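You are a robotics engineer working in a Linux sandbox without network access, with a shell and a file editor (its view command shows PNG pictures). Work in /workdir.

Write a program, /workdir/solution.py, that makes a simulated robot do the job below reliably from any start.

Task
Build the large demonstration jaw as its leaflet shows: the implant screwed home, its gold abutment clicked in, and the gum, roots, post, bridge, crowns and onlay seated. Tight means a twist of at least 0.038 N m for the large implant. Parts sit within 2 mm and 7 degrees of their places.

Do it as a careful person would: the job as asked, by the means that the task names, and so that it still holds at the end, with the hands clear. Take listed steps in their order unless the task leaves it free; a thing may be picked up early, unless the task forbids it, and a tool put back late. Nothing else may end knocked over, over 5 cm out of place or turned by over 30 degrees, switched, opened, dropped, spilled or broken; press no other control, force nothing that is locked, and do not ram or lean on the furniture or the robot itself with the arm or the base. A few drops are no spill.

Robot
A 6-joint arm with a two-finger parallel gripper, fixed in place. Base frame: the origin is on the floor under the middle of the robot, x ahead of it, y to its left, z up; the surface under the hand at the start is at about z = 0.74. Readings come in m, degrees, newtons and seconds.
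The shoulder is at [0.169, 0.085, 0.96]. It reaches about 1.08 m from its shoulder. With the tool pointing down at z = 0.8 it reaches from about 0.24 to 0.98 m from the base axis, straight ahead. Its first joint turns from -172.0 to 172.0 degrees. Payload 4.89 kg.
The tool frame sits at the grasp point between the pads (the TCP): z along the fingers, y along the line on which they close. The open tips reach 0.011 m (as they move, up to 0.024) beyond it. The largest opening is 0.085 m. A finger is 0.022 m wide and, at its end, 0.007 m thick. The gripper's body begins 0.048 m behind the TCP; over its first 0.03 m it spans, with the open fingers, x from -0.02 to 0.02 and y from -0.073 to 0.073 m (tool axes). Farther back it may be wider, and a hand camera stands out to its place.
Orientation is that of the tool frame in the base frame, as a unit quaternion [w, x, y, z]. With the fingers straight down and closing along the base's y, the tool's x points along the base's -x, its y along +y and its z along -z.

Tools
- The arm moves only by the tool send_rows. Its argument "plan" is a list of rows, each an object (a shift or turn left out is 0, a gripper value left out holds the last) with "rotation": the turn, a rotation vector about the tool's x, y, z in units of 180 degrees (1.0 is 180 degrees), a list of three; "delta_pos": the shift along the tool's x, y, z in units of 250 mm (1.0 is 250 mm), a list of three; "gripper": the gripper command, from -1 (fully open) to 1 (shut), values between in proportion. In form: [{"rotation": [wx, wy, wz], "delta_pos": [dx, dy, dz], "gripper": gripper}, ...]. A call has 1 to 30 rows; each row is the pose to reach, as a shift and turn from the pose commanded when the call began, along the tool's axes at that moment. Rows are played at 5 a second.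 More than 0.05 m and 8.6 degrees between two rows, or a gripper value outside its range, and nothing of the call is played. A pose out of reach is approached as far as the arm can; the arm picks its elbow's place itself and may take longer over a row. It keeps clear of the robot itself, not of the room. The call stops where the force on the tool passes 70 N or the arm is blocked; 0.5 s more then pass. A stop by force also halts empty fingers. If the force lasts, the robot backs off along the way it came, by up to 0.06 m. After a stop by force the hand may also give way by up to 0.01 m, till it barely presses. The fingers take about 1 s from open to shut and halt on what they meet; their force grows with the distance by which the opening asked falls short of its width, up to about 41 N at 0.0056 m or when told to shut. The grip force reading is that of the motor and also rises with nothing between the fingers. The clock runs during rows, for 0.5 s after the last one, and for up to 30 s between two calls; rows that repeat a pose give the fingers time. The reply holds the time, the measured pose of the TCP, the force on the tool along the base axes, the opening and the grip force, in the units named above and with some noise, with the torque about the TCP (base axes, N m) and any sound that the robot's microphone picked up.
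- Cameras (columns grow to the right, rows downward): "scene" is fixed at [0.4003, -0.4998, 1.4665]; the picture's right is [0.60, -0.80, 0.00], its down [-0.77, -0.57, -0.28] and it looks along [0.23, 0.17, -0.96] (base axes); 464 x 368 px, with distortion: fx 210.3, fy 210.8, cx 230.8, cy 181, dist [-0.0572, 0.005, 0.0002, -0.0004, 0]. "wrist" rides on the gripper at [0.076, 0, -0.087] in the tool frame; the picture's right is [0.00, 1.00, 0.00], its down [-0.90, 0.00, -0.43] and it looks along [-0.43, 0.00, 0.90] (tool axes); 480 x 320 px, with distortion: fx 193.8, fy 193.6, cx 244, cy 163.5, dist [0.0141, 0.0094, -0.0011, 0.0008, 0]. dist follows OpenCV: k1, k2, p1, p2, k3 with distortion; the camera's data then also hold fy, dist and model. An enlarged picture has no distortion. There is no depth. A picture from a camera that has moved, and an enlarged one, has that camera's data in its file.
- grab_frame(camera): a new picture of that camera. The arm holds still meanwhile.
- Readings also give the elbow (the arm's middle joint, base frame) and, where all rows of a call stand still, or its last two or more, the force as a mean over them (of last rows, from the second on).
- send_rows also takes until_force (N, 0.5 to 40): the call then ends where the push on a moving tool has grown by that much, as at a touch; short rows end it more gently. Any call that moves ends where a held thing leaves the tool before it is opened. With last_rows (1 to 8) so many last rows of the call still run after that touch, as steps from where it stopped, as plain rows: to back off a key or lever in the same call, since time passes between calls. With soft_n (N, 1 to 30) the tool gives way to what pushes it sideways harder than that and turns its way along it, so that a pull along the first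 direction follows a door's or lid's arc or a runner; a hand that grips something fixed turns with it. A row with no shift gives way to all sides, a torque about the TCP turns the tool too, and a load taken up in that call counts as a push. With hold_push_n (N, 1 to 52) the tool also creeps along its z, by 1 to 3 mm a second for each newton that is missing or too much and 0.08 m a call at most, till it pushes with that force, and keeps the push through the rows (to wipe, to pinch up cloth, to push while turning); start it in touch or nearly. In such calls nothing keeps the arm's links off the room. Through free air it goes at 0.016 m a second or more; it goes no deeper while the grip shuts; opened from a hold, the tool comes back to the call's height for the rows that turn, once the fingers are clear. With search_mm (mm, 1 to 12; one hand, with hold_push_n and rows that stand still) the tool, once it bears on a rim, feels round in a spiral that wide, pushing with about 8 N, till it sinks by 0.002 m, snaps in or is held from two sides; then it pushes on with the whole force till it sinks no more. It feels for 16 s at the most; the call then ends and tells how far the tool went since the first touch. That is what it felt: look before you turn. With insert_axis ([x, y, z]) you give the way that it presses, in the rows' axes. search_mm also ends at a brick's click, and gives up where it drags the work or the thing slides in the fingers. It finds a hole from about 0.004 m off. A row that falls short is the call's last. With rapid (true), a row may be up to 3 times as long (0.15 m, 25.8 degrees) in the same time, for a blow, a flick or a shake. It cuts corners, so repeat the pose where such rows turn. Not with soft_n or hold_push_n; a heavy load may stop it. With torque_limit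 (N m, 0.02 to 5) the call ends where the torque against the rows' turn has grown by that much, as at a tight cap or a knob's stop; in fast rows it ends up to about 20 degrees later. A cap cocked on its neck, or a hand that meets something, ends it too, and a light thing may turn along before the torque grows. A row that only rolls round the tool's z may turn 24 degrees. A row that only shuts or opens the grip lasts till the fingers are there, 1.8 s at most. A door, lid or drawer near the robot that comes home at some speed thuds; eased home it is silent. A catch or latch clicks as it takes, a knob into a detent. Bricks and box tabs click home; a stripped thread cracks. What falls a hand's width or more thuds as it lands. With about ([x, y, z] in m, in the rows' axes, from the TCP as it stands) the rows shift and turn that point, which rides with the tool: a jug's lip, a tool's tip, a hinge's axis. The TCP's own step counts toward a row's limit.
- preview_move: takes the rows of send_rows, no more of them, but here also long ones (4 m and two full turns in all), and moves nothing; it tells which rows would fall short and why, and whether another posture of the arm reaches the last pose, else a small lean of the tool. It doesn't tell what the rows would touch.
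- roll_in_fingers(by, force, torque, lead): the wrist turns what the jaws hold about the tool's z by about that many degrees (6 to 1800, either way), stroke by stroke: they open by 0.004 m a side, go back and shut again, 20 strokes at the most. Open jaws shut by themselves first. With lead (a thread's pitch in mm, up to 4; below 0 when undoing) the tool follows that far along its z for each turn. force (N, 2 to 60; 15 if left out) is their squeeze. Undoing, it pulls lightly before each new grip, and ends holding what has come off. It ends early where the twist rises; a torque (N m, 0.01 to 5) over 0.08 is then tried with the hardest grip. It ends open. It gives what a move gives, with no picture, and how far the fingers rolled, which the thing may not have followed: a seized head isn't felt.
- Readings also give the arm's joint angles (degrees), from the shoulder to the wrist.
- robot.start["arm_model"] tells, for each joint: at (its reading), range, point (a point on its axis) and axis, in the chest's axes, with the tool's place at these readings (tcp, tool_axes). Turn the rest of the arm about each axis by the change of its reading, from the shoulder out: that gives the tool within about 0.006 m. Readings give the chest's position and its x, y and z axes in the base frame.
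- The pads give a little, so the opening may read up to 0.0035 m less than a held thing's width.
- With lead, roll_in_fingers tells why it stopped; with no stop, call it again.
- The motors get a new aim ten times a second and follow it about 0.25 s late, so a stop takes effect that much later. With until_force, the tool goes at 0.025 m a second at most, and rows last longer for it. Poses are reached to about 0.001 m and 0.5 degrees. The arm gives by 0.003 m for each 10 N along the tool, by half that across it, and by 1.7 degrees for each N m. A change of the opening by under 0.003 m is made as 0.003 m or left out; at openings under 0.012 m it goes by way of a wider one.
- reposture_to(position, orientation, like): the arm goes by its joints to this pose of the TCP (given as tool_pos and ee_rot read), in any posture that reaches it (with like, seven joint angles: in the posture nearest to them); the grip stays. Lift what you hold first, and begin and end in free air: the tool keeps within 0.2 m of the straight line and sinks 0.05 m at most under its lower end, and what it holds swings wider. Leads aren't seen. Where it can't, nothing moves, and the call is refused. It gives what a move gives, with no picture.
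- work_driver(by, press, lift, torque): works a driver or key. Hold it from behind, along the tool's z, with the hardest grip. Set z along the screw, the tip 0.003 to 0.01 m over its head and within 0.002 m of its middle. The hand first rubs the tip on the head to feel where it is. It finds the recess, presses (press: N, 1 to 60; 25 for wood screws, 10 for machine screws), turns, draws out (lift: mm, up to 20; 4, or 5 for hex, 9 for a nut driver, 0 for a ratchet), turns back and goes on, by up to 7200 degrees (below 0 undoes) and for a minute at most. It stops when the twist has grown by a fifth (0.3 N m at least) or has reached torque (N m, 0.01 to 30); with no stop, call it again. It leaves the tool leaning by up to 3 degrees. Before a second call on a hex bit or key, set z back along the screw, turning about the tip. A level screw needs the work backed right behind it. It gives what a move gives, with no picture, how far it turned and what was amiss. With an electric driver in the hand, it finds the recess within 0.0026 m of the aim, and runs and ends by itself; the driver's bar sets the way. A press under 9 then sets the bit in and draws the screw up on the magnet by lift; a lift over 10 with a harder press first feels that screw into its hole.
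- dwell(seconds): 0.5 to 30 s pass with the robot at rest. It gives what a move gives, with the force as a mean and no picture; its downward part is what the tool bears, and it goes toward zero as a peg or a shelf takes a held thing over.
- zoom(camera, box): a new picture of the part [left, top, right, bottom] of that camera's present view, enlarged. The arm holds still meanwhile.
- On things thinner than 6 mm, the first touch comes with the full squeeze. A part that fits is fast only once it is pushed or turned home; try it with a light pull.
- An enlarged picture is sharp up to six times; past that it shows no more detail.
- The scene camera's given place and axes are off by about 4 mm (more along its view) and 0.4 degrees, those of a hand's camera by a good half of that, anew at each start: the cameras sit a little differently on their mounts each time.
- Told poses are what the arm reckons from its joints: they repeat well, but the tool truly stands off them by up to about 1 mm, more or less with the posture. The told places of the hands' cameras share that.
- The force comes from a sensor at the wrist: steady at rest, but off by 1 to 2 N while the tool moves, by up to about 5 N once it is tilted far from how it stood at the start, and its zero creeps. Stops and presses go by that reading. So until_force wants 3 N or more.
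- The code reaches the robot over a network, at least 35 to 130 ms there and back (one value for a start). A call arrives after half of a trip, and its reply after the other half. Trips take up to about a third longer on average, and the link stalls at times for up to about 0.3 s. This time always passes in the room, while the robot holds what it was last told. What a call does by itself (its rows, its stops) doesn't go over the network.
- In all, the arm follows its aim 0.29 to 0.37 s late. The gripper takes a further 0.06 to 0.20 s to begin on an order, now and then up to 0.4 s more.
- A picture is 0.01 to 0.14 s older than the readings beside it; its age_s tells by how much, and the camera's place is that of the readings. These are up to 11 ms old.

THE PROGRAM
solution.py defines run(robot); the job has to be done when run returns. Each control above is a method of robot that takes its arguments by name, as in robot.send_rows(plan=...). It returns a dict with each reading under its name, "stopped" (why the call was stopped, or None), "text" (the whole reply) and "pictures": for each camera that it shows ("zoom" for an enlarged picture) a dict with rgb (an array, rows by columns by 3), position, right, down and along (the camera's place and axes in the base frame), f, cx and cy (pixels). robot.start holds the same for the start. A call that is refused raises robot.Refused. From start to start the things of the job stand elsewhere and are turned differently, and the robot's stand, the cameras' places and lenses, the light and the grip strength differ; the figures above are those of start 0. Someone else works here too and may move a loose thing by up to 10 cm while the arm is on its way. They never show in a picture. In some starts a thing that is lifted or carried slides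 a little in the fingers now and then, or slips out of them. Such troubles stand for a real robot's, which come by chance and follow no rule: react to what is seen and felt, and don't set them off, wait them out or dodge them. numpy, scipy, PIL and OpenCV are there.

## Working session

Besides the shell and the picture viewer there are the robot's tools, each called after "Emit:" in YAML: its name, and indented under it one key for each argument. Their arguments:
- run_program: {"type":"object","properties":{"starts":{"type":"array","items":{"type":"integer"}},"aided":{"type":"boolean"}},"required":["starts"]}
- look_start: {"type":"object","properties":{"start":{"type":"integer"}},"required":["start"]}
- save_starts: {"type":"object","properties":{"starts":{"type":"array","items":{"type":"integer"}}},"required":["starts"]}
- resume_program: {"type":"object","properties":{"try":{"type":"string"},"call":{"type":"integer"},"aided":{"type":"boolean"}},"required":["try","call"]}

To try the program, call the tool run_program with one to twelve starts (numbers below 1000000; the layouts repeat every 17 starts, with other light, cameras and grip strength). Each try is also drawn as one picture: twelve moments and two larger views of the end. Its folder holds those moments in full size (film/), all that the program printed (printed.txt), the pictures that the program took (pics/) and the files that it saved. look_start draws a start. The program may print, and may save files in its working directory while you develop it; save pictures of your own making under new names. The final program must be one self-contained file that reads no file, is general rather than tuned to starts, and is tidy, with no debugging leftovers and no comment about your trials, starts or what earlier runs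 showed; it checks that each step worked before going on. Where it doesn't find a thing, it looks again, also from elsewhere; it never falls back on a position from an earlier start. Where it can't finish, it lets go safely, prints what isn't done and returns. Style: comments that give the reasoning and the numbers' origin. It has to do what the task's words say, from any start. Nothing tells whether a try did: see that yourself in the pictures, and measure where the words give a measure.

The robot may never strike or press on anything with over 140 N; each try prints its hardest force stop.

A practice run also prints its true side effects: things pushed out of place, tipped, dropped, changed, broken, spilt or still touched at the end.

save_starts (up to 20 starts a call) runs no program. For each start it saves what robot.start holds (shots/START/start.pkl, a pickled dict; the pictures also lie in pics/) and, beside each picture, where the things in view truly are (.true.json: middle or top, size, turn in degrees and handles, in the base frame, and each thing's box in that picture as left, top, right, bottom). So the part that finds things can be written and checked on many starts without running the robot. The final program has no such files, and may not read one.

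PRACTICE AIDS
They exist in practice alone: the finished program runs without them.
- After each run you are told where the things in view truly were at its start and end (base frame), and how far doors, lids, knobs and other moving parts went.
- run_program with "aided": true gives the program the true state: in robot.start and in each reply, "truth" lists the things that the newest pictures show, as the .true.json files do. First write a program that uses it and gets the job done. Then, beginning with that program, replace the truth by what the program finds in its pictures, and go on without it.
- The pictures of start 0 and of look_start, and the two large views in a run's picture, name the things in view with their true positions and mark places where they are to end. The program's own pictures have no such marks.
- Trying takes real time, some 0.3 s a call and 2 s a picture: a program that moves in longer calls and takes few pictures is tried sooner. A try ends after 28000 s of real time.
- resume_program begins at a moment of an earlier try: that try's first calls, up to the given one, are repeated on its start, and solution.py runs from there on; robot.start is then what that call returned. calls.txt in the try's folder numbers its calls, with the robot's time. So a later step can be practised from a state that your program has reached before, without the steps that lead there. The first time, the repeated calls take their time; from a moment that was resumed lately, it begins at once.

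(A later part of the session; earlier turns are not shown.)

```bash
cd /workdir/dev; cat table.py bench.py
```

```text
class Table:
    """A height map of the table around the block. It holds what is no piece of the kit; those are drawn in from
    their shapes when needed."""
    CELL, CELLS = 0.002, 620

    def __init__(self, views, block):
        """Where a camera sees the bare table, all along that ray is free. The table is known by its tint, the
        commonest around the block."""
        self.views, self.middle, self.level = views, block[:3, 3], block[2, 3]
        self.corner = block[:3, 3] - np.array([1, 1, 0]) * self.CELL * self.CELLS / 2
        middle = slice(self.CELLS // 2 - 100, self.CELLS // 2 + 100)
        tints = np.vstack([self.redraw(view, view.tint)[middle, middle].reshape(-1, 2) for view in views])
        tint = np.median(tints[tints.any(1)], 0)
        self.masks = [plain(view, tint) for view in views]
        self.bare = self.seen_free(0)
        self.card = sum(self.redraw(view, np.uint8(view.tint[..., 0] - tint[0] < -0.8)) for view in views) > 0

        # The top is the hull of the bare cells, and goes on behind the farthest ones. Around it is free air.
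        seen, away = np.argwhere(self.bare)[:, ::-1], away_from_robot(block)[:2, 1]
        depth = (seen - self.CELLS / 2) @ away * self.CELL
        far = seen[depth >= min(0.15, depth.max())]
        top, behind = np.zeros((2, self.CELLS, self.CELLS), np.uint8)
        cv2.fillConvexPoly(top, cv2.convexHull(seen), 1)
        cv2.fillConvexPoly(behind, cv2.convexHull(np.vstack([far, far + (away * self.CELLS).astype(int)])), 1)
        self.top = cv2.erode(top, disc(3)) > 0
        taken = (self.top | (cv2.erode(behind, disc(6)) > 0)) & ~self.bare
        self.heights = np.zeros(taken.shape, np.float32)
        for height in np.r_[0:0.1:0.005, 0.1:0.28:0.01]:
            taken &= ~self.seen_free(height)
            self.heights[taken] = height + 0.005
        # What wasn't seen free is no higher than the label feeder (75 mm), or than the leaflet, which leans back.
        self.heights = np.minimum(self.heights, np.maximum(0.08, 0.02 + 2.5 * self.distances(self.bare)))
        # The feeder's label juts out over bare table at that height. It shows by hiding the table from all sides.
        sure = cv2.erode(np.uint8(self.bare), disc(2))
        hiding = sum(self.redraw(view, cv2.warpPerspective(sure, self.to_pixels(view), tuple(view.size)), 0.075)
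                     for view in views)
        jutting = np.uint8(self.bare & (hiding > 0) & ~self.seen_free(0.075))
        self.heights[cv2.dilate(cv2.erode(jutting, disc(4)), disc(6)) > 0] = 0.08

    def cells(self, points):
        index = np.clip(np.round((points[..., :2] - self.corner[:2]) / self.CELL), 0, self.CELLS - 1).astype(int)
        return index[..., 1], index[..., 0]

    def to_pixels(self, view, height=0.0):
        """The homography from the cells, at this height, into the view."""
        K = np.array([[view.f, 0, view.centre[0]], [0, view.f, view.centre[1]], [0, 0, 1]])
        return K @ view.R.T @ np.c_[self.CELL * EX, self.CELL * EY, self.corner + height * UP - view.eye]

    def redraw(self, view, image, height=0.0):
        """What the view's image shows at this height over each cell."""
        return cv2.warpPerspective(image, self.to_pixels(view, height), (self.CELLS,) * 2,
                                   flags=cv2.INTER_NEAREST | cv2.WARP_INVERSE_MAP)

    def seen_free(self, height):
        return sum(self.redraw(view, mask, height) for view, mask in zip(self.views, self.masks)) > 0

    def distances(self, cells):
        """For each cell, how far the nearest of these is."""
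        return cv2.distanceTransform(np.uint8(~cells), cv2.DIST_L2, 5) * self.CELL

    def drawn(self, bodies):
        heights = np.zeros_like(self.heights)
        for shape, pose in bodies:
            points = place(pose, shape.cloud)
            np.maximum.at(heights, self.cells(points), points[:, 2] - self.level)
        return cv2.morphologyEx(heights, cv2.MORPH_CLOSE, disc(1))

    def floor(self, bodies, margin=0):
        """The level of all that stands on the table, these bodies too, widened by so many cells."""
        return self.level + cv2.dilate(np.maximum(self.heights, self.drawn(bodies)), disc(margin))

    def gap(self, floor, points):
        """How far these points could sink before one meets that floor."""
        return (points[:, 2] - floor[self.cells(points)]).min()

    def large(self, bodies):
        """The cells of other things that are over 60 mm wide, as no loose part is."""
        clear = (self.heights == 0) | (self.distances(self.drawn(bodies) > 0) < 0.012)
        return self.distances(self.distances(clear) > 0.03) < 0.036

    def forget(self, bodies):
        """Take these bodies, with the halo that their edges leave, out of the map."""
        self.heights[(self.distances(self.drawn(bodies) > 0) < 0.014) & ~self.large(bodies)] = 0

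    def spots(self, bodies):
        """Where small things stand that aren't among these bodies, the nearest to the block first. Each view votes on what
        is 12 mm over a cell. Steep views count most, since a crown's side can have just the table's colour."""
        odd, votes = 0, 1e-3
        for view, mask in zip(self.views, self.masks):
            rays = view.rays(np.dstack(np.meshgrid(*map(np.arange, view.size))))
            weight = np.float32((rays[..., 2] ** 2 / (rays ** 2).sum(-1)) ** 3)
            for shape, pose in bodies:
                hull = cv2.convexHull(view.project(place(pose, shape.points))[0].astype(np.int32))
                cv2.polylines(cv2.fillConvexPoly(weight, hull, 0), [hull], True, 0, 9)
            odd = odd + self.redraw(view, weight * (1 - cv2.morphologyEx(mask, cv2.MORPH_OPEN, disc(6))), 0.012)
            votes = votes + self.redraw(view, weight, 0.012)
        odd = (cv2.GaussianBlur(odd / votes, (0, 0), 1) > 0.62) & self.top & ~self.large(bodies)
        spots = self.peaks(self.distances(~odd), 0.005, 0.012)
        return sorted(spots, key=lambda spot: np.linalg.norm(spot - self.middle))[:20]

    def peaks(self, size, least, gap):
        """The table's points where a map of distances peaks, the highest first, each outside the others' circles."""
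        size, points = size.copy(), []
        while size.max() > least:
            row, column = np.unravel_index(size.argmax(), size.shape)
            points.append(self.corner + self.CELL * np.array([column, row, 0]))
            cv2.circle(size, (int(column), int(row)), int((size.max() + gap) / self.CELL), 0, -1)
        return points


def plain(view, tint):
    """The pixels that show the table of this tint, as large patches without an edge, or the flat blue card on it."""
    yellow, green = cv2.split(view.tint - tint)
    like = (yellow > -0.07) & (yellow < 0.12) & (np.abs(green) < 0.05)
    smooth = cv2.GaussianBlur(view.tensor[..., 2], (0, 0), 1) < 4 ** 2
    card = cv2.dilate(cv2.erode(np.uint8(yellow < -0.8), disc(2)), disc(10))
    # Opening the mask shuts the gaps in faint outlines.
    mask = cv2.morphologyEx(np.uint8(like & smooth) | card, cv2.MORPH_OPEN, disc(3))
    _, labels, stats, _ = cv2.connectedComponentsWithStats(mask, connectivity=4)
    return mask * (stats[labels, cv2.CC_STAT_AREA] > 2000)


def disc(radius):
    steps = np.arange(-radius, radius + 1)
    return np.uint8(np.hypot(*np.meshgrid(steps, steps)) <= radius + 0.45)


def away_from_robot(block):
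    """The block's frame, turned round if need be so that its y points away from the robot."""
    return block if block[:2, 1] @ block[:2, 3] > 0 else block @ frame(R=rot(UP, 180))


TABLE = 0.74  # the task's rough height of the table, until a touch has measured it


class Bench:
    """What is known of the things on the table: how it is found out, and how the hand moves among them."""

    def __init__(self, robot):
        self.robot, self.arm = robot, Arm(robot)
        self.eye = Eye(robot, self.arm)
        self.parts, self.block, self.rack = kit(), Part("block", BLOCK), Part("rack", RACK)
        self.gum = self.parts[1]
        self.table, self.white, self.sweeps = None, None, 0
        self.held = self.grip = None  # the part in the hand, and its pose in the tool frame

    def bodies(self, but=None):
        """All that is known to stand on the table."""
        return [part.body for part in [self.block, self.rack] + self.parts
                if part.pose is not None and part is not but and part is not self.held]

    def screens(self, but=None):
        """What may hide things from the camera. The loose gum is low and full of holes, so it doesn't count."""
        bodies = [body for body in self.bodies(but) if self.gum.seated or body[0] is not GUM]
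        return bodies + [(part.shape, self.arm.pose @ self.grip) for part in [self.held] if part not in (None, but)]

    def looks(self, part):
        """The part's shape; for the block, together with what sits in it."""
        inside = [other for other in self.parts if other.seated and part is self.block]
        return part.shape.joined([(other.shape, inv(part.pose) @ other.pose) for other in inside]) if inside else part.shape

    def missing(self):
        return [part for part in self.parts if part.pose is None and part is not self.gum]

    def seat_of(self, part):
        return self.block.pose @ part.seat

    def holes(self, part):
        """Where in the rack the part may stand."""
        return [self.rack.pose @ hole for hole in (part.home, part.slot) if hole is not None and self.rack.pose is not None]

    def move_block(self, pose):
        for part in self.parts:
            if part.seated:
                part.pose = pose @ inv(self.block.pose) @ part.pose
        self.block.pose = pose

    # Moving

    def ceiling(self):
        """The level to stay over in free air: 20 mm beside and 12 mm over everything, and everywhere over the
        tallest loose part (59 mm), since one may have been put anywhere."""
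        return np.maximum(self.table.floor(self.bodies(), 10), self.table.level + 0.06) + 0.012

    def lift_needed(self, T, ceiling, opening=None):
        """By how much the hand at T lies under the ceiling, with what it holds, which may swing by 30 degrees."""
        if opening is None:
            opening = self.arm.opening
        points = hand_cloud(*[5 * round(opening / MM / 5)] * 2)[::3]
        if self.held:
            points = np.vstack([points] + [place(self.swung(turn), self.held.shape.points) for turn in (-30, 0, 30)])
        return max(0.0, -self.table.gap(ceiling, place(T, points)))

    def swung(self, degrees):
        """The grip after the part has turned so far about the line between the pads, 4 mm from their tips."""
        return twist(np.r_[0, 0, 0, EY * np.radians(degrees)], UP * (tip_reach(self.arm.opening) - 0.004)) @ self.grip

    def go(self, T, opening=None):
        """To T, crossing at the lowest free level. With no map yet, that is over the leaflet (265 mm)."""
        if self.table is None:
            crossing = self.arm.crossing(T, TABLE + 0.3)
        else:
            ceiling, level = self.ceiling(), 0.0
            for _ in range(5):
                crossing = self.arm.crossing(T, level)
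                lifts = [max(self.lift_needed(pose, ceiling, width) for width in (None, opening)) for pose in crossing]
                if max(lifts) < MM:
                    break
                level = max(pose[2, 3] + lift for pose, lift in zip(crossing, lifts) if lift > 0) + MM
        # The fingers stay as they are until they have risen clear.
        if opening is not None and crossing[0][2, 3] > self.arm.aim[2, 3] + 0.01:
            self.arm.follow(crossing[:1])
        self.arm.follow(crossing + [T], opening)

    def over(self, T, opening=None):
        """The pose in free air over T, drawn in towards the robot if it is out of reach."""
        raised = shifted(T, UP * max(0.02, self.lift_needed(T, self.ceiling(), opening)))
        poses = (shifted(raised, -by * outward(T[:3, 3])) for by in np.arange(0, 0.05, 0.005))
        return next((pose for pose in poses if self.arm.solve(pose) is not None), raised)

    def rise(self):
        self.arm.follow([self.over(self.arm.aim)])

    def stand(self, point, offset, R):
        """Go to a free pose that has the point at about this offset in the tool frame, or a little farther, with
        the tool turned as near to R as the arm's reach allows. Returns whether there is one."""
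        ceiling = None if self.table is None else self.ceiling()
        for lean, turn in product(range(0, 37, 6), (0, 25, -25)):
            Q = rot(np.cross(outward(point), UP), lean) @ rot(UP, turn) @ R
            T = frame(point - Q @ offset, Q)
            lift = max(0, TABLE + 0.29 - T[2, 3]) if ceiling is None else self.lift_needed(T, ceiling, OPEN)
            T = shifted(T, UP * lift)
            angles = self.arm.solve(T)
            if angles is not None and lift < 0.1 and (ceiling is None or self.table.gap(ceiling, self.arm.links(angles)) > 0):
                self.go(T, OPEN)
                return True
        return False

    # Looking over the whole table

    def sweep(self, block):
        """Pictures from 0.39 m up, of all the table within 0.3 m of the block and on to beyond the label feeder.
        Each is of a half of the rows that the fingers leave free. Later sweeps look from 50 mm to one side
        or another, so that what was hidden or faint may show."""
        aside = rot(UP, 110 * self.sweeps) @ EX * (0.05 if self.sweeps else 0)
        block, views = shifted(away_from_robot(block), aside), []
        self.sweeps += 1
        R = block[:3, :3] @ rot(UP, 90) @ DOWN
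        width, rows = self.eye.whole.size[0], self.eye.whole.size[1] / 2
        for row, y in enumerate((-0.2, -0.04, 0.12)):
            for x in (-0.44, -0.22, 0, 0.22)[::-1 if row % 2 else 1]:
                if self.stand(place(block, [x, y, 0]), np.array([0.076, 0, 0.3]), R):
                    views += [self.eye.take([left, 6, left + width / 2, rows + 6]) for left in (4, width / 2)]
        return views

    def guesses(self):
        """Where the scene camera suggests that the block is: the best are where the rack and the gum are near."""
        size = self.robot.start["pictures"]["scene"]["rgb"].shape
        scene = View(self.robot.zoom(camera="scene", box=[0, 0, size[1], size[0]])["pictures"]["zoom"])
        centre = scene.on_level(scene.size / 2, TABLE)
        blocks, *others = [find_bar(shape, [scene], centre, 0.8, 3 * MM) for shape in (BLOCK, RACK, GUM)]
        scored = [(score + sum(max([s for s, T in found if np.linalg.norm((T - pose)[:3, 3]) < 0.25], default=0)
                               for found in others), pose) for score, pose in blocks]
        return [pose for _, pose in sorted(scored, key=first, reverse=True) if np.linalg.norm(pose[:2, 3]) < 0.95]

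    def find_block(self):
        """Returns the pictures of a sweep that showed the block."""
        tried = []
        for turn in (40, -80, None):
            for guess in self.guesses():
                if all(np.linalg.norm(guess[:3, 3] - point) > 0.2 for point in tried):
                    tried.append(guess[:3, 3])
                    views = self.sweep(guess)
                    if self.locate(self.block, views, guess[:3, 3], (10, 10, 8, 0.01, 0.01, 5)):
                        return views
            if turn:  # the arm may have hidden it
                self.go(frame(R=rot(UP, turn)) @ self.arm.aim)
        raise Trouble("the block was not found")

    def locate(self, bar, views, centre, spread=(10, 10, 0.01, 0.01, 0.01, 5)):
        """Find the block, the rack or the gum in a sweep's pictures, around this point and at its level."""
        shape, others = self.looks(bar), [body for body in self.bodies(bar) if bar is not self.block]
        scored = []
        for _, pose in find_bar(bar.shape, views, centre, 0.36):
            near = facing(views, pose[:3, 3], 6)
            for turn in (0, 180):
                T = fit(shape, pose @ frame(R=rot(UP, turn)), near, others, spread, (6, 4) + REACHES)
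                scored.append((support(shape, T, near, others, 0.8), T))
        score, pose = max(scored, key=first, default=(0, None))
        if score < (0.4 if bar is self.gum else 0.25):
            return False
        if bar is self.block:
            self.move_block(pose)
        bar.pose = pose
        return True

    def calibrate(self, sweep):
        """The camera sits some mm off its told place. Views of the block from three sides and two distances show
        by how much, all but its height, which would pass for the table's: a light touch on the block gives that."""
        pose = self.block.pose
        views = [view for view in sweep if any(view in facing(sweep, place(pose, [x, 0, 0.03])) for x in (-0.07, 0, 0.07))]
        for turn, side in ((0, 0.03), (90, 0.076), (90, 0), (180, 0.03)):
            if self.stand(pose[:3, 3], np.array([side, 0, 0.14]), pose[:3, :3] @ rot(UP, turn) @ DOWN):
                views.append(self.eye.take_of(BLOCK, pose, 0.015))
        # The block's edges lie only a few mm apart, so the fit is begun from several places.
        self.align(views, [np.array([x, y, 0]) * MM for x, y in product((0, -5, 5), repeat=2)])
        # There is no socket at x = 6 mm, under the bridge's middle tooth.
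        top = frame(place(self.block.pose, [0.006, 0, 0.052 + tip_reach(0)]), self.arm.aim[:3, :3])
        self.go(shifted(top, UP * 0.03), 0)
        touched = self.arm.feel(shifted(top, -UP * 0.025), 3)
        rise = self.arm.pose[2, 3] - top[2, 3]
        self.arm.follow([shifted(top, UP * 0.06)])
        self.sight(self.block)
        if not touched:
            raise Trouble("the block's top was not felt")
        self.align(views, [UP * rise])
        rim = [[x, y, 0.052] for x in np.arange(-0.08, 0.08, 0.002) for y in (-0.019, 0.019)]  # beside the sockets
        self.white = np.median(tints(place(self.block.pose, rim), views), 0)
        for view in sweep:
            view.set_mount(self.eye.mount)

    def align(self, views, shifts):
        """Fit the block and the camera's mount together, beginning with both shifted as seen in the first view."""
        found, reaches = [], (14, 12, 12, 10, 10, 8, 8, 6, 6, 4, 4, 3) + REACHES
        for shift in shifts:
            pose, mount = shifted(self.block.pose, shift), shifted(self.eye.mount, shift @ views[0].told[:3, :3])
            pose, mount = fit(BLOCK, pose, views, (), LEVEL, reaches, mount=mount, count=250)
            found.append((min(support(BLOCK, pose, [view]) for view in views), pose, mount))
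        score, self.block.pose, self.eye.mount = max(found, key=first)
        if score < 0.25:
            raise Trouble("the block has moved")

    def survey(self):
        """Find everything afresh."""
        if self.table is None:
            self.eye.mount = np.eye(4)
            views = self.find_block()
            self.table = Table(views, self.block.pose)
            self.table.forget([self.block.body])
            try:
                self.calibrate(views)
            except Trouble:
                self.table = None
                raise
        else:
            views = self.sweep(self.block.pose)
            if not self.locate(self.block, views, self.block.pose[:3, 3]):
                raise Trouble("the block was not found")
        known = [(part, part.pose) for part in self.parts if part.pose is not None and not part.guessed]
        for part in self.parts:
            if not part.seated:
                part.pose = None
        self.rack.pose, centre = None, self.block.pose[:3, 3]
        self.locate(self.rack, views, centre)
        # Off the table, the gum can only be on the block or across the rack.
        if not self.gum.seated and not self.locate(self.gum, views, centre):
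            any(self.locate(self.gum, views, centre + UP * height, (10, 10, 15, 15, 15, 10)) for height in (0.055, 0.036, 0.02))
        self.table = Table(views, self.block.pose)
        self.find_parts(views, known)
        self.table.forget(self.bodies())

    def likely(self, part, pose, views):
        """Whether the part can be here: not inside a bar, and in view with its own colour."""
        shape, bars = part.shape, [bar for bar in (self.block, self.rack, self.gum) if bar.pose is not None and bar is not part]
        if any(bar.shape.encloses(place(inv(bar.pose) @ pose, shape.middle)) for bar in bars):
            return False
        inner = shape.middle + 0.8 * (shape.cloud[::len(shape.cloud) // 150] - shape.middle)
        seen = tints(place(pose, inner), views, self.screens(part))
        return len(seen) > 10 and np.all(np.diff(np.insert(part.tints, 1, np.median(seen, 0) - self.white, 0), axis=0) > 0)

    def search(self, part, rests, spot, views, spread=RESTING, best=3):
        """(support, pose, part) for the best few fits near the spot."""
        others = self.screens(part)
        scored = candidates(part, rests, spot, views, others)
        poses = [fit(part.shape, pose, views, others, spread, count=80)
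                 for _, pose in distinct(scored, part.shape, best, lambda pose: self.likely(part, pose, views))]
        return [(support(part.shape, pose, views, others, 0.6), pose, part) for pose in poses if self.likely(part, pose, views)]

    def find_parts(self, views, known):
        """First the likely places, then, for what is still missing, every way of lying at ever more places."""
        def look(spots, rests, height=0.0, least=0.45):
            for spot, part in product(spots, self.missing()):
                found.extend(self.search(part, rests(part), spot + UP * height, facing(views, spot + UP * 0.015)))
            self.assign(found, least)

        homes = [(part, pose) for part, pose in known if part in self.missing()]
        homes += [(part, hole) for part in self.missing() for hole in self.holes(part)]
        homes += [(part, shifted(self.seat_of(part), UP * rise)) for part in self.missing() if part.brought
                  for rise in {0, part.catch}]
        found = []
        for part, pose in homes:
            near = facing(views, pose[:3, 3])
            pose = fit(part.shape, pose, near, self.screens(), (2, 2, 1.5, 2, 2, 3))
            if self.likely(part, pose, near):
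                found.append((support(part.shape, pose, near, self.screens(), 0.6), pose, part))
        self.assign(found, 0.4)
        views = [without(view, self.bodies()) for view in views]
        # All stand upright as a rule, but the implant, which can't stand on its tip.
        look(self.table.spots(self.bodies()), lambda part: [part.rests[part is self.parts[0]]])
        look(self.table.spots(self.bodies()), lambda part: part.rests[1:] + part.leanings)
        for bar in (self.gum, self.rack, self.block):
            if bar.pose is not None:
                low, high = bar.shape.low, bar.shape.high
                spots = place(bar.pose, [[x, y, 0] for x in np.arange(low[0] + 0.01, high[0], 0.035) for y in (-0.018, 0.018)])
                look(spots, lambda part: part.rests, bar.shape.points[-1, 2])
                look(spots, lambda part: part.leanings * (bar is self.gum))
        self.assign(found, 0.3)

    def assign(self, found, least):
        """Give the parts the best of these (support, pose, part) that don't overlap. The surest goes first: the one
        that matches far better there than anywhere else, and is large, since a small part can match a piece of a
        large one."""
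        while True:
            taken = [place(part.pose, part.shape.cloud) for part in self.parts
                     if part.pose is not None and part is not self.gum and not part.seated]
            choices = []
            for part in self.missing():
                free = [(score, pose) for score, pose, whose in found if whose is part and score > 0 and all(
                    np.linalg.norm(points - place(pose, part.shape.middle), axis=-1).min() > 0.01
                    for points in taken + part.not_at)]
                score, pose = max(free, key=first, default=(0, None))
                if score >= least:
                    elsewhere = max([0.3] + [other for other, T in free
                                             if np.linalg.norm(place(T - pose, part.shape.middle)) > 0.015])
                    choices.append(((2 * score - elsewhere) * part.shape.radius ** 0.5, pose, part))
            if not choices:
                return
            _, pose, part = max(choices, key=first)
            part.pose, part.guessed = pose, True

    # Looking closely

    def close_views(self, part, offsets=((0.076, 0), (0.04, 0.09), (-0.03, 0))):
        """Pictures from straight above, from its side and from its end."""
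        end = part.pose[:3, 0] if abs(part.pose[2, 2]) > 0.7 else part.pose[:3, 2]
        heading = np.degrees(np.arctan2(end[1], end[0]))
        choices = [rot(UP, heading + turn) @ DOWN for turn in (0, 180)]
        R, views = min(choices, key=lambda R: angle_of(R.T @ self.arm.aim[:3, :3])), []
        for x, y in offsets:
            if any(self.stand(part.middle, np.array([x, y, 0.06]), Q) for Q in (R, rot(UP, 180) @ R)):
                views.append(self.eye.take_of(*part.body, 0.012))
        return views

    def levels(self, part):
        """What the part may lie on: the level that it was thought at, the table, and any face of over 2 square cm
        within 30 mm. Levels that differ by under 4 mm count as one."""
        around = np.zeros_like(self.table.top)
        around[self.table.cells(part.middle)] = True
        heights = self.table.drawn(self.bodies(part))[self.table.distances(around) < 0.03]
        faces, cells = np.unique(heights.round(3), return_counts=True)
        levels = [max(place(part.pose, part.shape.points)[:, 2].min(), self.table.level)]
        for level in self.table.level + np.r_[0, faces[cells > 50]]:
            levels += [level] * all(abs(level - other) > 0.004 for other in levels)
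        return levels

    def inspect(self, part):
        """Measure a part's pose from near by. Those that aren't quite the same both ways round are tried both ways.
        One that lies, or matches poorly, is searched for every way up within 20 mm: it may have rolled or toppled."""
        views, others = self.close_views(part), self.screens(part)

        def measured(pose, handicap=0.0):
            poses = [pose] + [pose @ twist(np.r_[0, 0, 0, 0, 0, np.pi], part.shape.middle)] * (part.twins == 1)
            spreads = {RESTING: handicap, FREE: handicap + 0.05}
            fits = [refit(part.shape, T, views, others, spreads, reaches=(4,) + REACHES) for T in poses]
            return [(score, T) for score, T in fits if self.likely(part, T, views)]

        found = [(0, part.pose)] + measured(part.pose)
        ways = [part.shape.grounded(part.pose[:3, :3])]
        for number, level in enumerate(self.levels(part)):
            score, pose = max(found, key=first)
            if score < 0.58 or (pose[2, 2] < 0.95 and number == 0):
                for rests in [ways] if part is self.gum else [ways + part.rests + part.leanings, part.tumbles]:
                    fits = self.search(part, rests, np.r_[part.middle[:2], level], views, FREE, 8)
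                    found += measured(max(fits, key=first)[1], 0.02) if fits else []
        score, pose = max(found, key=first)
        # Where the part is, over 0.5 of its outline matches as a rule; elsewhere under 0.4.
        if score < 0.42:
            part.lose()
            raise Trouble(f"the {part.name} is not where it was thought to be")
        part.pose, part.guessed = part.like(pose, part.pose), part.guessed and score < 0.58

    def sight(self, part):
        """Where the part is, as seen from where the hand is; it is an error if it has left its place."""
        shape, views, others = self.looks(part), [self.eye.take_of(*part.body)], self.screens(part)
        if len(outline(shape, part.pose, views[0], others)[0]) < 40:
            return part.pose
        score, pose = refit(shape, part.pose, views, others, {(1, 1, 0.01, 0.01, 0.01, 2): 0})
        if score < 0.25:
            raise Trouble(f"the {part.name} has moved")
        return pose

    def glance(self, part):
        """A last look before the hand goes down. From here the camera's errors are much those of the hand."""
        if part is self.block:
            self.move_block(self.sight(part))
        else:
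            part.pose = self.sight(part)
```

```bash
cd /workdir/dev; cat plan.py
```

```text
class Grasp(NamedTuple):
    tool: np.ndarray  # the tool's pose in the part's frame
    width: float  # of the part between the pads
    opening: float  # of the fingers on their way down


def grasps(part, pose, level):
    """Ways to take hold of a part at this pose, the best first. The pads close along a level line on two opposite
    sides, and the tool may lean about that line."""
    axis, middle = pose[:3, 2], part.shape.middle
    standing, hold = abs(axis[2]) > 0.95, place(pose, [middle[0], middle[1], part.grip])
    if standing:
        turns = (0, 180, 90, 270) + ((30, 210, 150, 330, 60, 240, 120, 300) if part.twins == ROUND else ())
        lines = [(rot(axis, turn) @ pose[:3, 1], hold) for turn in turns]
    else:
        across = unit(np.cross(axis, UP))
        lines = [(side * across, point) for point in (hold, place(pose, middle)) for side in (1, -1)]
        if abs(axis[2]) < 0.15:  # end to end, where there is no room at its sides
            lines += [(np.cross(across, side * UP), place(pose, middle)) for side in (1, -1)]
    cloud = place(pose, part.shape.cloud)
    for lean, (y, hold), higher in product((0, 12, -12, 24, -24, 35, -35, 45, -45, 55, -55), lines, (0, 0.0015, 0.003)):
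        if higher and hold[2] - level < 0.02:
            continue
        hold = hold + UP * higher  # out of the way of the rack's or the gum's top
        z = rot(y, lean) @ (-axis if axis[2] > 0.95 else -UP)
        z = unit(z - y * (y @ z))
        R = np.c_[np.cross(y, z), y, z]
        # The pads' lowest corner goes this far under the hold, but stays 2 mm over the table. The hold then lies
        # in the middle of the level line across the pad, whose half width is 11 mm.
        sin, cos = abs(R[2, 0]) + 1e-9, -R[2, 2]
        depth = min((part.depth if standing else 0.006) * cos + 0.011 * sin, hold[2] - level - 0.002)
        if depth < 0.0022:
            continue
        aside = max(0.0, 0.011 - depth / (2 * sin))
        tips = hold + R @ [aside * np.sign(R[2, 0]), 0, (depth - (0.011 - aside) * sin) / cos]
        yield from closings(pose, cloud, tips, R)


def pinches(part, pose, level, lines, leans):
    """Any grasps that close along these level lines and will do to carry a fallen part, the surest first. The pads
    touch it at least 1.5 mm inside their faces, at points that are opposite to within the 20 degrees that their
    friction safely holds."""
    cloud, middle = place(pose, part.shape.cloud), place(pose, part.shape.middle)
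    heights = np.linspace(max(cloud[:, 2].min(), level) + 0.0014, cloud[:, 2].max() - 0.004, 5)
    scored = []
    for line, lean in product(lines, leans):
        z = rot(line, lean) @ -UP
        R = np.c_[np.cross(line, z), line, z]
        for aside, height in product(np.linspace(-1, 1, 19) * part.shape.radius, heights):
            tips = np.r_[middle[:2] + aside * unit(R[:2, 0]), height + 0.011 * abs(R[2, 0])]
            x, y, z = ((cloud - tips) @ R).T
            inset = np.minimum(0.011 - np.abs(x), -z)
            between = y[inset > 0]
            if len(between) and np.ptp(between) > 0.008:
                touches = [(side * y > (side * between).max() - 0.0005) & (inset > 0.0015) for side in (1, -1)]
                if all(touch.any() for touch in touches):
                    skew = cdist(*[np.c_[x[touch], z[touch]] for touch in touches]).min() / np.ptp(between)
                    sure = min(0.005, *[inset[touch].max() for touch in touches]) - 0.01 * skew - 1e-5 * abs(lean)
                    scored += [(sure - 0.01 * abs(aside), tips, R)] * bool(skew < 0.36)
    for _, tips, R in sorted(scored, key=first, reverse=True):
        yield from closings(pose, cloud, tips, R)


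def closings(pose, cloud, tips, R):
    """The grasps with the fingertips here, centred on what lies between them: with room to spare, or with little."""
    x, y, z = ((cloud - tips) @ R).T
    gripped = y[(np.abs(x) < 0.011) & (z < 0)]
    centre, width = (gripped.max() + gripped.min()) / 2, np.ptp(gripped)
    # The fingers come straight down, so a leaning pad passes more of the part than it ends up on.
    slid = x + R[2, 0] / R[2, 2] * (0.002 - z)
    passed = 2 * np.abs(y[(np.minimum(x, slid) < 0.014) & (np.maximum(x, slid) > -0.014) & (z < 0.002)] - centre).max()
    tool = inv(pose) @ frame(tips + R @ [0, centre, -tip_reach(width)], R) if passed < OPEN else None
    return [Grasp(tool, width, passed + spare) for spare in (0.013, 0.007) if passed + spare < OPEN]


MILD, STEEP = 56.5, 72  # degrees that the tool may lean; at the latter the gripper's body is just over the table


class Planner:
    """Chooses the next move of a part, as (grasp, target, rise), or None. A part goes into the jaw only with the tool
    upright and closing across the jaw, where the fingers pass its neighbours. If it can't be taken so, it is first
    stood in the rack or on the table, turned towards upright, or just carried to a better spot."""

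    def __init__(self, bench, part, margin, lean):
        self.arm, self.table, self.part, self.block, self.lean = bench.arm, bench.table, part, bench.block.pose, lean
        self.floor = self.table.floor(bench.bodies(part), margin)
        self.room = self.table.distances((self.floor > self.table.level + MM) | ~self.table.top)
        # Spots near the block are best; the flat card at the table's end is a last resort.
        spots = self.table.peaks(np.minimum(self.room, 0.07 + self.room / 100), 0.04, 0)
        self.spots = sorted((spot for spot in spots if 0.4 < np.linalg.norm(spot[:2]) < 0.88), key=lambda spot:
                            np.linalg.norm(spot - self.block[:3, 3]) + 0.3 * self.table.card[self.table.cells(spot)])
        self.slots = []
        if part.slot is not None and bench.rack.pose is not None:
            slot = bench.rack.pose @ part.slot
            if self.floor[self.table.cells(slot[:3, 3])] < bench.rack.pose[2, 3] + RACK.high[2] + 0.002:
                self.slots = part.twins_of(slot, 8 if part.shape is POST else 2)  # the post's pin is round

    def rise_needed(self, pose, grasp, most=0.0):
        """How far over this pose the part must stay for the hand to keep 1.2 mm clear. None if that is over the most,
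        if the tool leans too far, or by over 18 degrees sideways, or if the arm can't get there."""
        T = pose @ grasp.tool
        if abs(T[2, 1]) > 0.32 or T[2, 2] > -np.cos(np.radians(self.lean)):
            return None
        hand = hand_cloud(round(grasp.width / MM), round(grasp.opening / MM))
        for points in (hand[::41], hand):
            rise = 0.0012 - self.table.gap(self.floor, place(T, points))
            if rise > most:
                return None
        angles = self.arm.solve(shifted(T, UP * 0.06))
        if angles is None or self.table.gap(self.floor, self.arm.links(angles)) < 0.07:
            return None
        return max(rise, 0.0)

    def on_table(self, R, count=32):
        """Free places for the part when it is turned so in the block's frame, at eight headings. It may fall by 2 mm."""
        rest = self.part.shape.grounded(R)
        poses = (frame(spot, self.block[:3, :3] @ rot(UP, heading)) @ rest
                 for spot in self.spots for heading in (0, 180, 90, 270, 45, 135, 225, 315))
        free = (pose for pose in poses if self.room[self.table.cells(place(pose, self.part.shape.points))].min() > 0.012)
        return [(pose, 0.002) for pose in islice(free, count)]

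    def match(self, pose, holds, stations, leads_on=None):
        """The first of these grasps that takes the part to one of these (station, drop) from which there is a way on."""
        dead = set()
        for grasp in holds:
            if len(dead) < len(stations) and self.rise_needed(pose, grasp) is not None:
                for number, (station, drop) in enumerate(stations):
                    rise = None if number in dead else self.rise_needed(station, grasp, drop)
                    if rise is not None:
                        if leads_on is None or leads_on(station):
                            return grasp, station, rise
                        dead.add(number)
        return None

    def seating(self, pose):
        part = self.part
        for grasp in grasps(part, pose, self.table.level):
            for seat in part.twins_of(self.block @ part.seat):
                T = seat @ grasp.tool
                if (T[2, 2] < -0.999 and abs(T[:3, 1] @ self.block[:3, 1]) > 0.999
                        and self.arm.solve(shifted(T, UP * 0.06)) is not None
                        and (pose is part.pose and part.near(seat) or self.rise_needed(pose, grasp) is not None)):
                    return grasp, seat, 0.0
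        return None

    def staging(self, pose):
        """Stand it where it can be taken to its seat from."""
        stations = [(slot, self.part.drop) for slot in self.slots] or self.on_table(np.eye(3))
        return self.match(pose, grasps(self.part, pose, self.table.level), stations, self.seating)

    def righting(self, pose):
        """Turn a fallen part about the line between the pads, as far as the hand can."""
        if tilt_of(pose) > 160:
            lines = [rot(UP, yaw_of(pose) + turn) @ EY for turn in range(0, 360, 45)]
        else:
            lines = [unit(np.cross(pose[:3, 2], UP))] * bool(tilt_of(pose) > 18)
        holds = [list(pinches(self.part, pose, self.table.level, (line, -line), range(-70, 71, 7))) for line in lines]
        groups = [(rank, some, stations) for line, some in zip(lines, holds) for rank, stations in self.turned(pose, line).items()]
        return next(filter(None, (self.match(pose, some, stations) for _, some, stations in sorted(groups, key=first))), None)

    def turned(self, pose, line):
        """Stations by rank for a part turned about this line: its slot, or else the table, if it
        comes to lie more nearly upright there even when it sways by 10 degrees. The less it has to tip, the better."""
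        part, tilt, groups = self.part, tilt_of(pose), defaultdict(list)
        for left in np.arange(0, tilt - 17, 7):
            if left <= part.slant:
                # It slants about the middle of its peg, raised so that its flange clears the rim.
                slant = np.r_[UP * part.shape.high[0] * np.sin(np.radians(left)), -np.radians(left) * line @ pose[:3, :3]]
                groups[-1, 0] += [(slot @ twist(slant, 0.004 * UP), part.drop) for slot in self.slots]
            ways = [self.block[:3, :3].T @ rot(line, tilt - left + sway) @ pose[:3, :3] for sway in (0, -10, 10)]
            ends = [tilt_of(part.shape.settled(R)) for R in ways]
            if max(ends) < tilt - 25 and np.ptp(ends) < 25 and (part.slot is None or min(ends) > 80):
                groups[round(ends[0] / 25), abs(left - ends[0]) // 15] += self.on_table(ways[0])
        return groups

    def shifting(self, pose):
        """Carry it, more or less as it lies, to where one of the other moves can be made."""
        part, R = self.part, self.block[:3, :3].T @ pose[:3, :3]

        def leads_on(station):
            lying = frame(np.r_[place(station, part.shape.middle)[:2], self.table.level])
            lying = lying @ part.shape.grounded(part.shape.settled(station[:3, :3]))
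            return self.seating(lying) or self.staging(lying) or (self.lean == STEEP and self.righting(lying))

        lines = [rot(UP, turn) @ EX for turn in range(0, 360, 15)]
        holds = chain(grasps(part, pose, self.table.level), pinches(part, pose, self.table.level, lines, (0, 20, -20)))
        return self.match(pose, holds, self.on_table(part.shape.settled(R)) + self.on_table(R), leads_on)


def next_move(bench, part, aside=False):
    """Few moves and mild leans are best, but a margin (in cells of 2 mm) is better than none, and it grows
    each time that the fingers have met something. Also returns whether the target is the seat."""
    seating, staging, righting, shifting = Planner.seating, Planner.staging, Planner.righting, Planner.shifting
    tiers = {MILD: [(seating, 2), (seating, 1), (staging, 2), (seating, 0), (staging, 1), (shifting, 2), (shifting, 1)],
             STEEP: [(righting, 2), (shifting, 2), (righting, 1), (shifting, 1), (staging, 0), (shifting, 0)]}
    for lean, kinds in tiers.items():
        for kind, margin in kinds:
            move = not (aside and kind is seating) and kind(Planner(bench, part, margin + part.bumps, lean), part.pose)
            if move:
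                return *move, kind is seating
    return None
```

```bash
cd /workdir/dev; cat job.py
```

```text
class Builder(Bench):
    """Takes the parts to their seats, one after the other."""

    def __init__(self, robot):
        super().__init__(robot)
        self.implant, self.abutment = self.parts[0], self.parts[7]

    def build(self):
        # Those of the last four that were set before a neighbour are looked at once more.
        for part in self.parts + self.parts[-4:-1]:
            self.install(part)

    def install(self, part):
        """Look at the part and move it, until it is seen to sit in its place."""
        part.seated, stale, troubles = False, False, 0
        for _ in range(16):
            try:
                if stale or part.pose is None:
                    self.survey()
                    stale = False
                if part.pose is None:
                    part.not_at = []
                    raise Trouble("it was not found")
                self.inspect(part)
                if part.brought and not self.in_place(part) and part.near(self.seat_of(part)):
                    self.glance(self.block)  # it may have shifted as the part went in
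                if self.in_place(part):
                    part.seated = True
                    return
                self.advance(part)
            except (Trouble, self.robot.Refused) as trouble:
                print(f"{part.name}: {trouble}")
                self.let_go()
                stale, troubles = True, troubles + 1
                if troubles == 7:
                    break
        raise Trouble(f"the {part.name} could not be seated")

    def in_place(self, part):
        """A little inside the 2 mm and 7 degrees that are allowed."""
        shift, angle = part.off(self.seat_of(part))
        return part.fast and np.linalg.norm(shift) < 0.0018 and angle < 6

    def neighbours(self, part, within):
        """The loose parts so near to this one as seen from above, the nearest first."""
        tree = cKDTree(place(part.pose, part.shape.cloud)[:, :2])
        gaps = [(tree.query(place(other.pose, other.shape.cloud)[::3, :2])[0].min(), other) for other in self.parts
                if other.pose is not None and other not in (part, self.gum)
                and not other.seated and not self.in_rack(other, other.pose)]
        return [other for gap, other in sorted(gaps, key=first) if gap < within]

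    def advance(self, wanted):
        """One move towards the seat: of the part itself, or else of a loose one that lies on it or is in the way of
        the fingers, or in the way of such a one."""
        queue = (wanted is self.gum and self.neighbours(wanted, 0.003)) or [wanted]
        for part in queue:
            if part is not wanted:
                self.inspect(part)
            move = next_move(self, part, aside=part is not wanted)
            if move:
                break
            queue += [other for other in self.neighbours(part, 0.045) if other not in queue]
        else:
            wanted.lose()
            raise Trouble("there is no way to take hold of it")
        grasp, target, rise, final = move
        self.take_hold(part, grasp)
        if final:
            self.seat(part, target)
        else:
            self.lift()
            self.put(target, rise)

    # The hand's steps

    def descend(self, T):
        """Feel the way down to T, the last 60 mm straight down. Returns whether something was met first."""
        above = shifted(T, UP * np.clip(self.arm.aim[2, 3] - T[2, 3], 0, 0.06))
        return self.arm.feel(above) or self.arm.feel(T)

    def take_hold(self, part, grasp):
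        self.go(self.over(part.pose @ grasp.tool, grasp.opening), grasp.opening)
        self.glance(part)
        T = part.pose @ grasp.tool
        if self.descend(T) and np.linalg.norm((self.arm.pose - T)[:3, 3]) > 0.0015:
            part.bumps += 1
            raise Trouble(f"the fingers met something beside the {part.name}")
        self.arm.set_opening(0)
        # The pads give by up to 3.5 mm.
        if not -0.0045 < self.arm.opening - grasp.width < 0.0015:
            self.arm.set_opening(grasp.opening)
            raise Trouble(f"the fingers did not close on the {part.name}")
        part.guessed, part.not_at, part.bumps = False, [], 0
        # The pads centre it between them; along them it stays where it was.
        self.held, self.grip = part, shifted(inv(grasp.tool), (inv(self.arm.pose) @ T)[:3, 3] * [1, 0, 1])

    def lift(self):
        """Straight up out of a hole, and on into free air."""
        free = self.over(self.arm.aim)
        stuck = self.arm.feel(shifted(self.arm.aim, UP * min(free[2, 3] - self.arm.aim[2, 3], 0.06)), 5)
        self.check_hold()
        if stuck:
            self.release()
            raise Trouble("it is stuck")
        self.arm.follow([free])

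    def check_hold(self):
        """Every part is over 10 mm wide."""
        if self.arm.opening < 0.006:
            self.held.pose = self.held = None
            raise Trouble("it slipped out of the fingers")

    def measure_grip(self):
        """How the part sits in the fingers. It may have slid along the pads, or turned about the line between them.
        It is taken to have done so only if that matches clearly better."""
        self.check_hold()
        part, tool = self.held, self.arm.pose
        views, options = [self.eye.take_of(part.shape, tool @ self.grip, 0.012)], {"axes": tool[:3, :3]}
        slid = {(0.7, 0.3, 0.4, 0.5, 2, 0.7): 0, (0.5, 0.3, 4, 0.5, 2, 0.7): 0.03}
        found = [refit(part.shape, tool @ self.grip, views, (), slid, **options)]
        for turn, slide in product(range(-40, 41, 10), (0, 0.006, 0.012)):
            pose = shifted(tool @ self.swung(turn), -UP * slide)
            found.append(refit(part.shape, pose, views, (), {(3, 0.3, 4, 0.5, 8, 0.7): 0.12 + 5 * slide}, **options))
        self.grip = inv(tool) @ part.like(max(found, key=first)[1], tool @ self.grip)

    def bring(self, target, bar):
        """Carry the part over its target, and measure it and the block or rack afresh. Returns the target as it
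        then is. The gum would hide the block, so the look is from 70 mm beside it."""
        if bar is not None:
            aside = target[:3, 1] * (0.07 if self.held is self.gum else 0)
            self.go(self.over(shifted(target, aside) @ inv(self.grip)))
            on_bar = inv(bar.pose) @ target
            self.glance(bar)
            target = bar.pose @ on_bar
        if bar is None or self.held is self.gum:
            self.go(self.over(target @ inv(self.grip)))
        self.measure_grip()
        return target

    def height_over(self, target):
        return (self.arm.pose @ self.grip - target)[2, 3]

    def lower(self, target, short, slack=0.002):
        """Lower the part until it bears, or to so far short of the target. Returns whether it got there. If it lands
        on a rim it is tried beside that, in steps of the holes' play; feeling round under load would drag the light
        block or rack along."""
        for x, y in ((0, 0), (1.3, 0), (-1.3, 0), (0, 1.3), (0, -1.3), (2.6, 0), (-2.6, 0)):
            T = shifted(target, UP * (short or -0.002)) @ inv(self.grip)
            T = shifted(T, (x * np.cross(UP, T[:3, 1]) + y * T[:3, 1]) * MM)
            self.descend(T)
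            if self.height_over(target) > short + slack:
                self.arm.feel(T, 9)
            self.check_hold()
            if self.height_over(target) <= short + slack:
                return True
            self.arm.line(shifted(self.arm.aim, UP * 0.005))
        return False

    def release(self):
        part, self.held = self.held, None
        part.pose = self.arm.pose @ self.grip
        self.arm.set_opening(min(self.arm.opening + 0.01, OPEN))
        self.rise()

    def put(self, target, rise=0.0):
        """Stand the part in the rack or on the table."""
        part = self.held
        rack = self.rack if self.in_rack(part, target) else None
        target = self.bring(target, rack)
        if not self.lower(target, rise, 0.003):
            raise Trouble(f"the {part.name} could not be put down")
        if rack:
            self.sight(rack)  # nothing is let go over a hole that has gone
        self.release()
        part.pose = target

    def in_rack(self, part, pose):
        return any(np.linalg.norm((hole - pose)[:3, 3]) < 0.008 for hole in self.holes(part))

    def seat(self, part, target):
        part.brought = True
        if not (part.catch and part.near(target)):
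            self.insert(target)
            target = part.like(self.seat_of(part), target)
        T = self.arm.pose
        # Turned in the fingers, the implant can't be rolled about its axis. It is left in its socket for a new grasp.
        if part is self.implant and angle_between(T[:3, 2], -UP) > 3.5:
            return self.release()
        if part is self.implant:
            self.screw()
        if part is self.abutment:
            self.click(target)
        part.fast = True
        self.release()
        part.pose = target

    def insert(self, target):
        for _ in range(3):
            self.lift()
            target = self.bring(target, self.block)
            # A root is let go a little early: the pads' lowest corner stays 1.5 mm over the gum.
            T = target @ inv(self.grip)
            corner = place(T, UP * tip_reach(self.arm.opening))[2] - 0.011 * abs(T[2, 0])
            short = max(0, self.gum.pose[2, 3] + GUM.high[2] + 0.0015 - corner) if self.gum.seated else 0
            if self.lower(target, short, 0.002 + self.held.catch):
                self.sight(self.block)
                return
        raise Trouble("it did not go in")

    def screw(self):
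        """The thread has three turns of 2 mm. Rolling lets go a few degrees short of the stop, so the hand then
        turns on until the twist is 0.07 N m, well over the 0.038 asked for, and 6 degrees more. That can't strip
        the thread: the pads slip first."""
        for degrees in (1200, 200, 200, 200):
            reply = self.arm.read(self.robot.roll_in_fingers(by=degrees, lead=2, torque=0.06, force=35))
            self.arm.aim = self.arm.pose
            if reply["stopped"]:
                self.arm.follow([self.arm.aim @ frame(R=rot(UP, min(0, 120 - self.arm.angles[5])))])
                self.arm.set_opening(0)
                if self.arm.play([self.arm.aim @ frame(R=rot(UP, turn)) for turn in range(1, 31)], torque_limit=0.07):
                    self.arm.play([self.arm.aim @ frame(R=rot(UP, turn)) for turn in (2, 4, 6, 6)])
                    return
        self.release()
        raise Trouble("it did not become tight")

    def click(self, target):
        """Push ever harder until the snap is heard; it lies only 1 mm higher before. The arm gives by 0.3 mm a newton,
        so it aims that much deeper. No push fit takes over 45 N, so after the last push it is home if it is down."""
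        for force in (12, 20, 28, 36, 44, 52):
            if force <= 40:
                deeper = shifted(target, -UP * (0.006 + force * 0.0003))
                self.arm.line(deeper @ inv(self.grip), step=0.004, rest=1, until_force=force)
            else:
                self.arm.play([self.arm.aim] * 15, hold_push_n=force)
            heard = "snap" in self.arm.reply["text"]
            self.arm.relax()
            if heard:
                return
        if self.height_over(target) > 0.0003:
            self.release()
            raise Trouble("it did not click in")

    def let_go(self):
        """Leave the hand empty and in free air. What it holds goes back where it came from."""
        part = self.held
        try:
            if part is not None:
                self.check_hold()
                self.lift()
                self.put(part.pose)
        except (Trouble, self.robot.Refused):
            if self.held is not None:
                self.release()
        if self.table is not None:
            self.rise()

    def retire(self):
        """With open fingers to 0.1 m over the work."""
        self.let_go()
        self.go(shifted(self.arm.aim, 0.1 * UP - 0.05 * outward(self.arm.aim[:3, 3])), OPEN)


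def run(robot):
    builder = Builder(robot)
    try:
        builder.build()
        print("The jaw is built.")
    except (Trouble, robot.Refused) as trouble:
        print(f"Stopped: {trouble}. Not done:", ", ".join(part.name for part in builder.parts if not part.seated))
    try:
        builder.retire()
    except (Trouble, robot.Refused) as trouble:
        print(f"The hand could not be drawn back: {trouble}")
```

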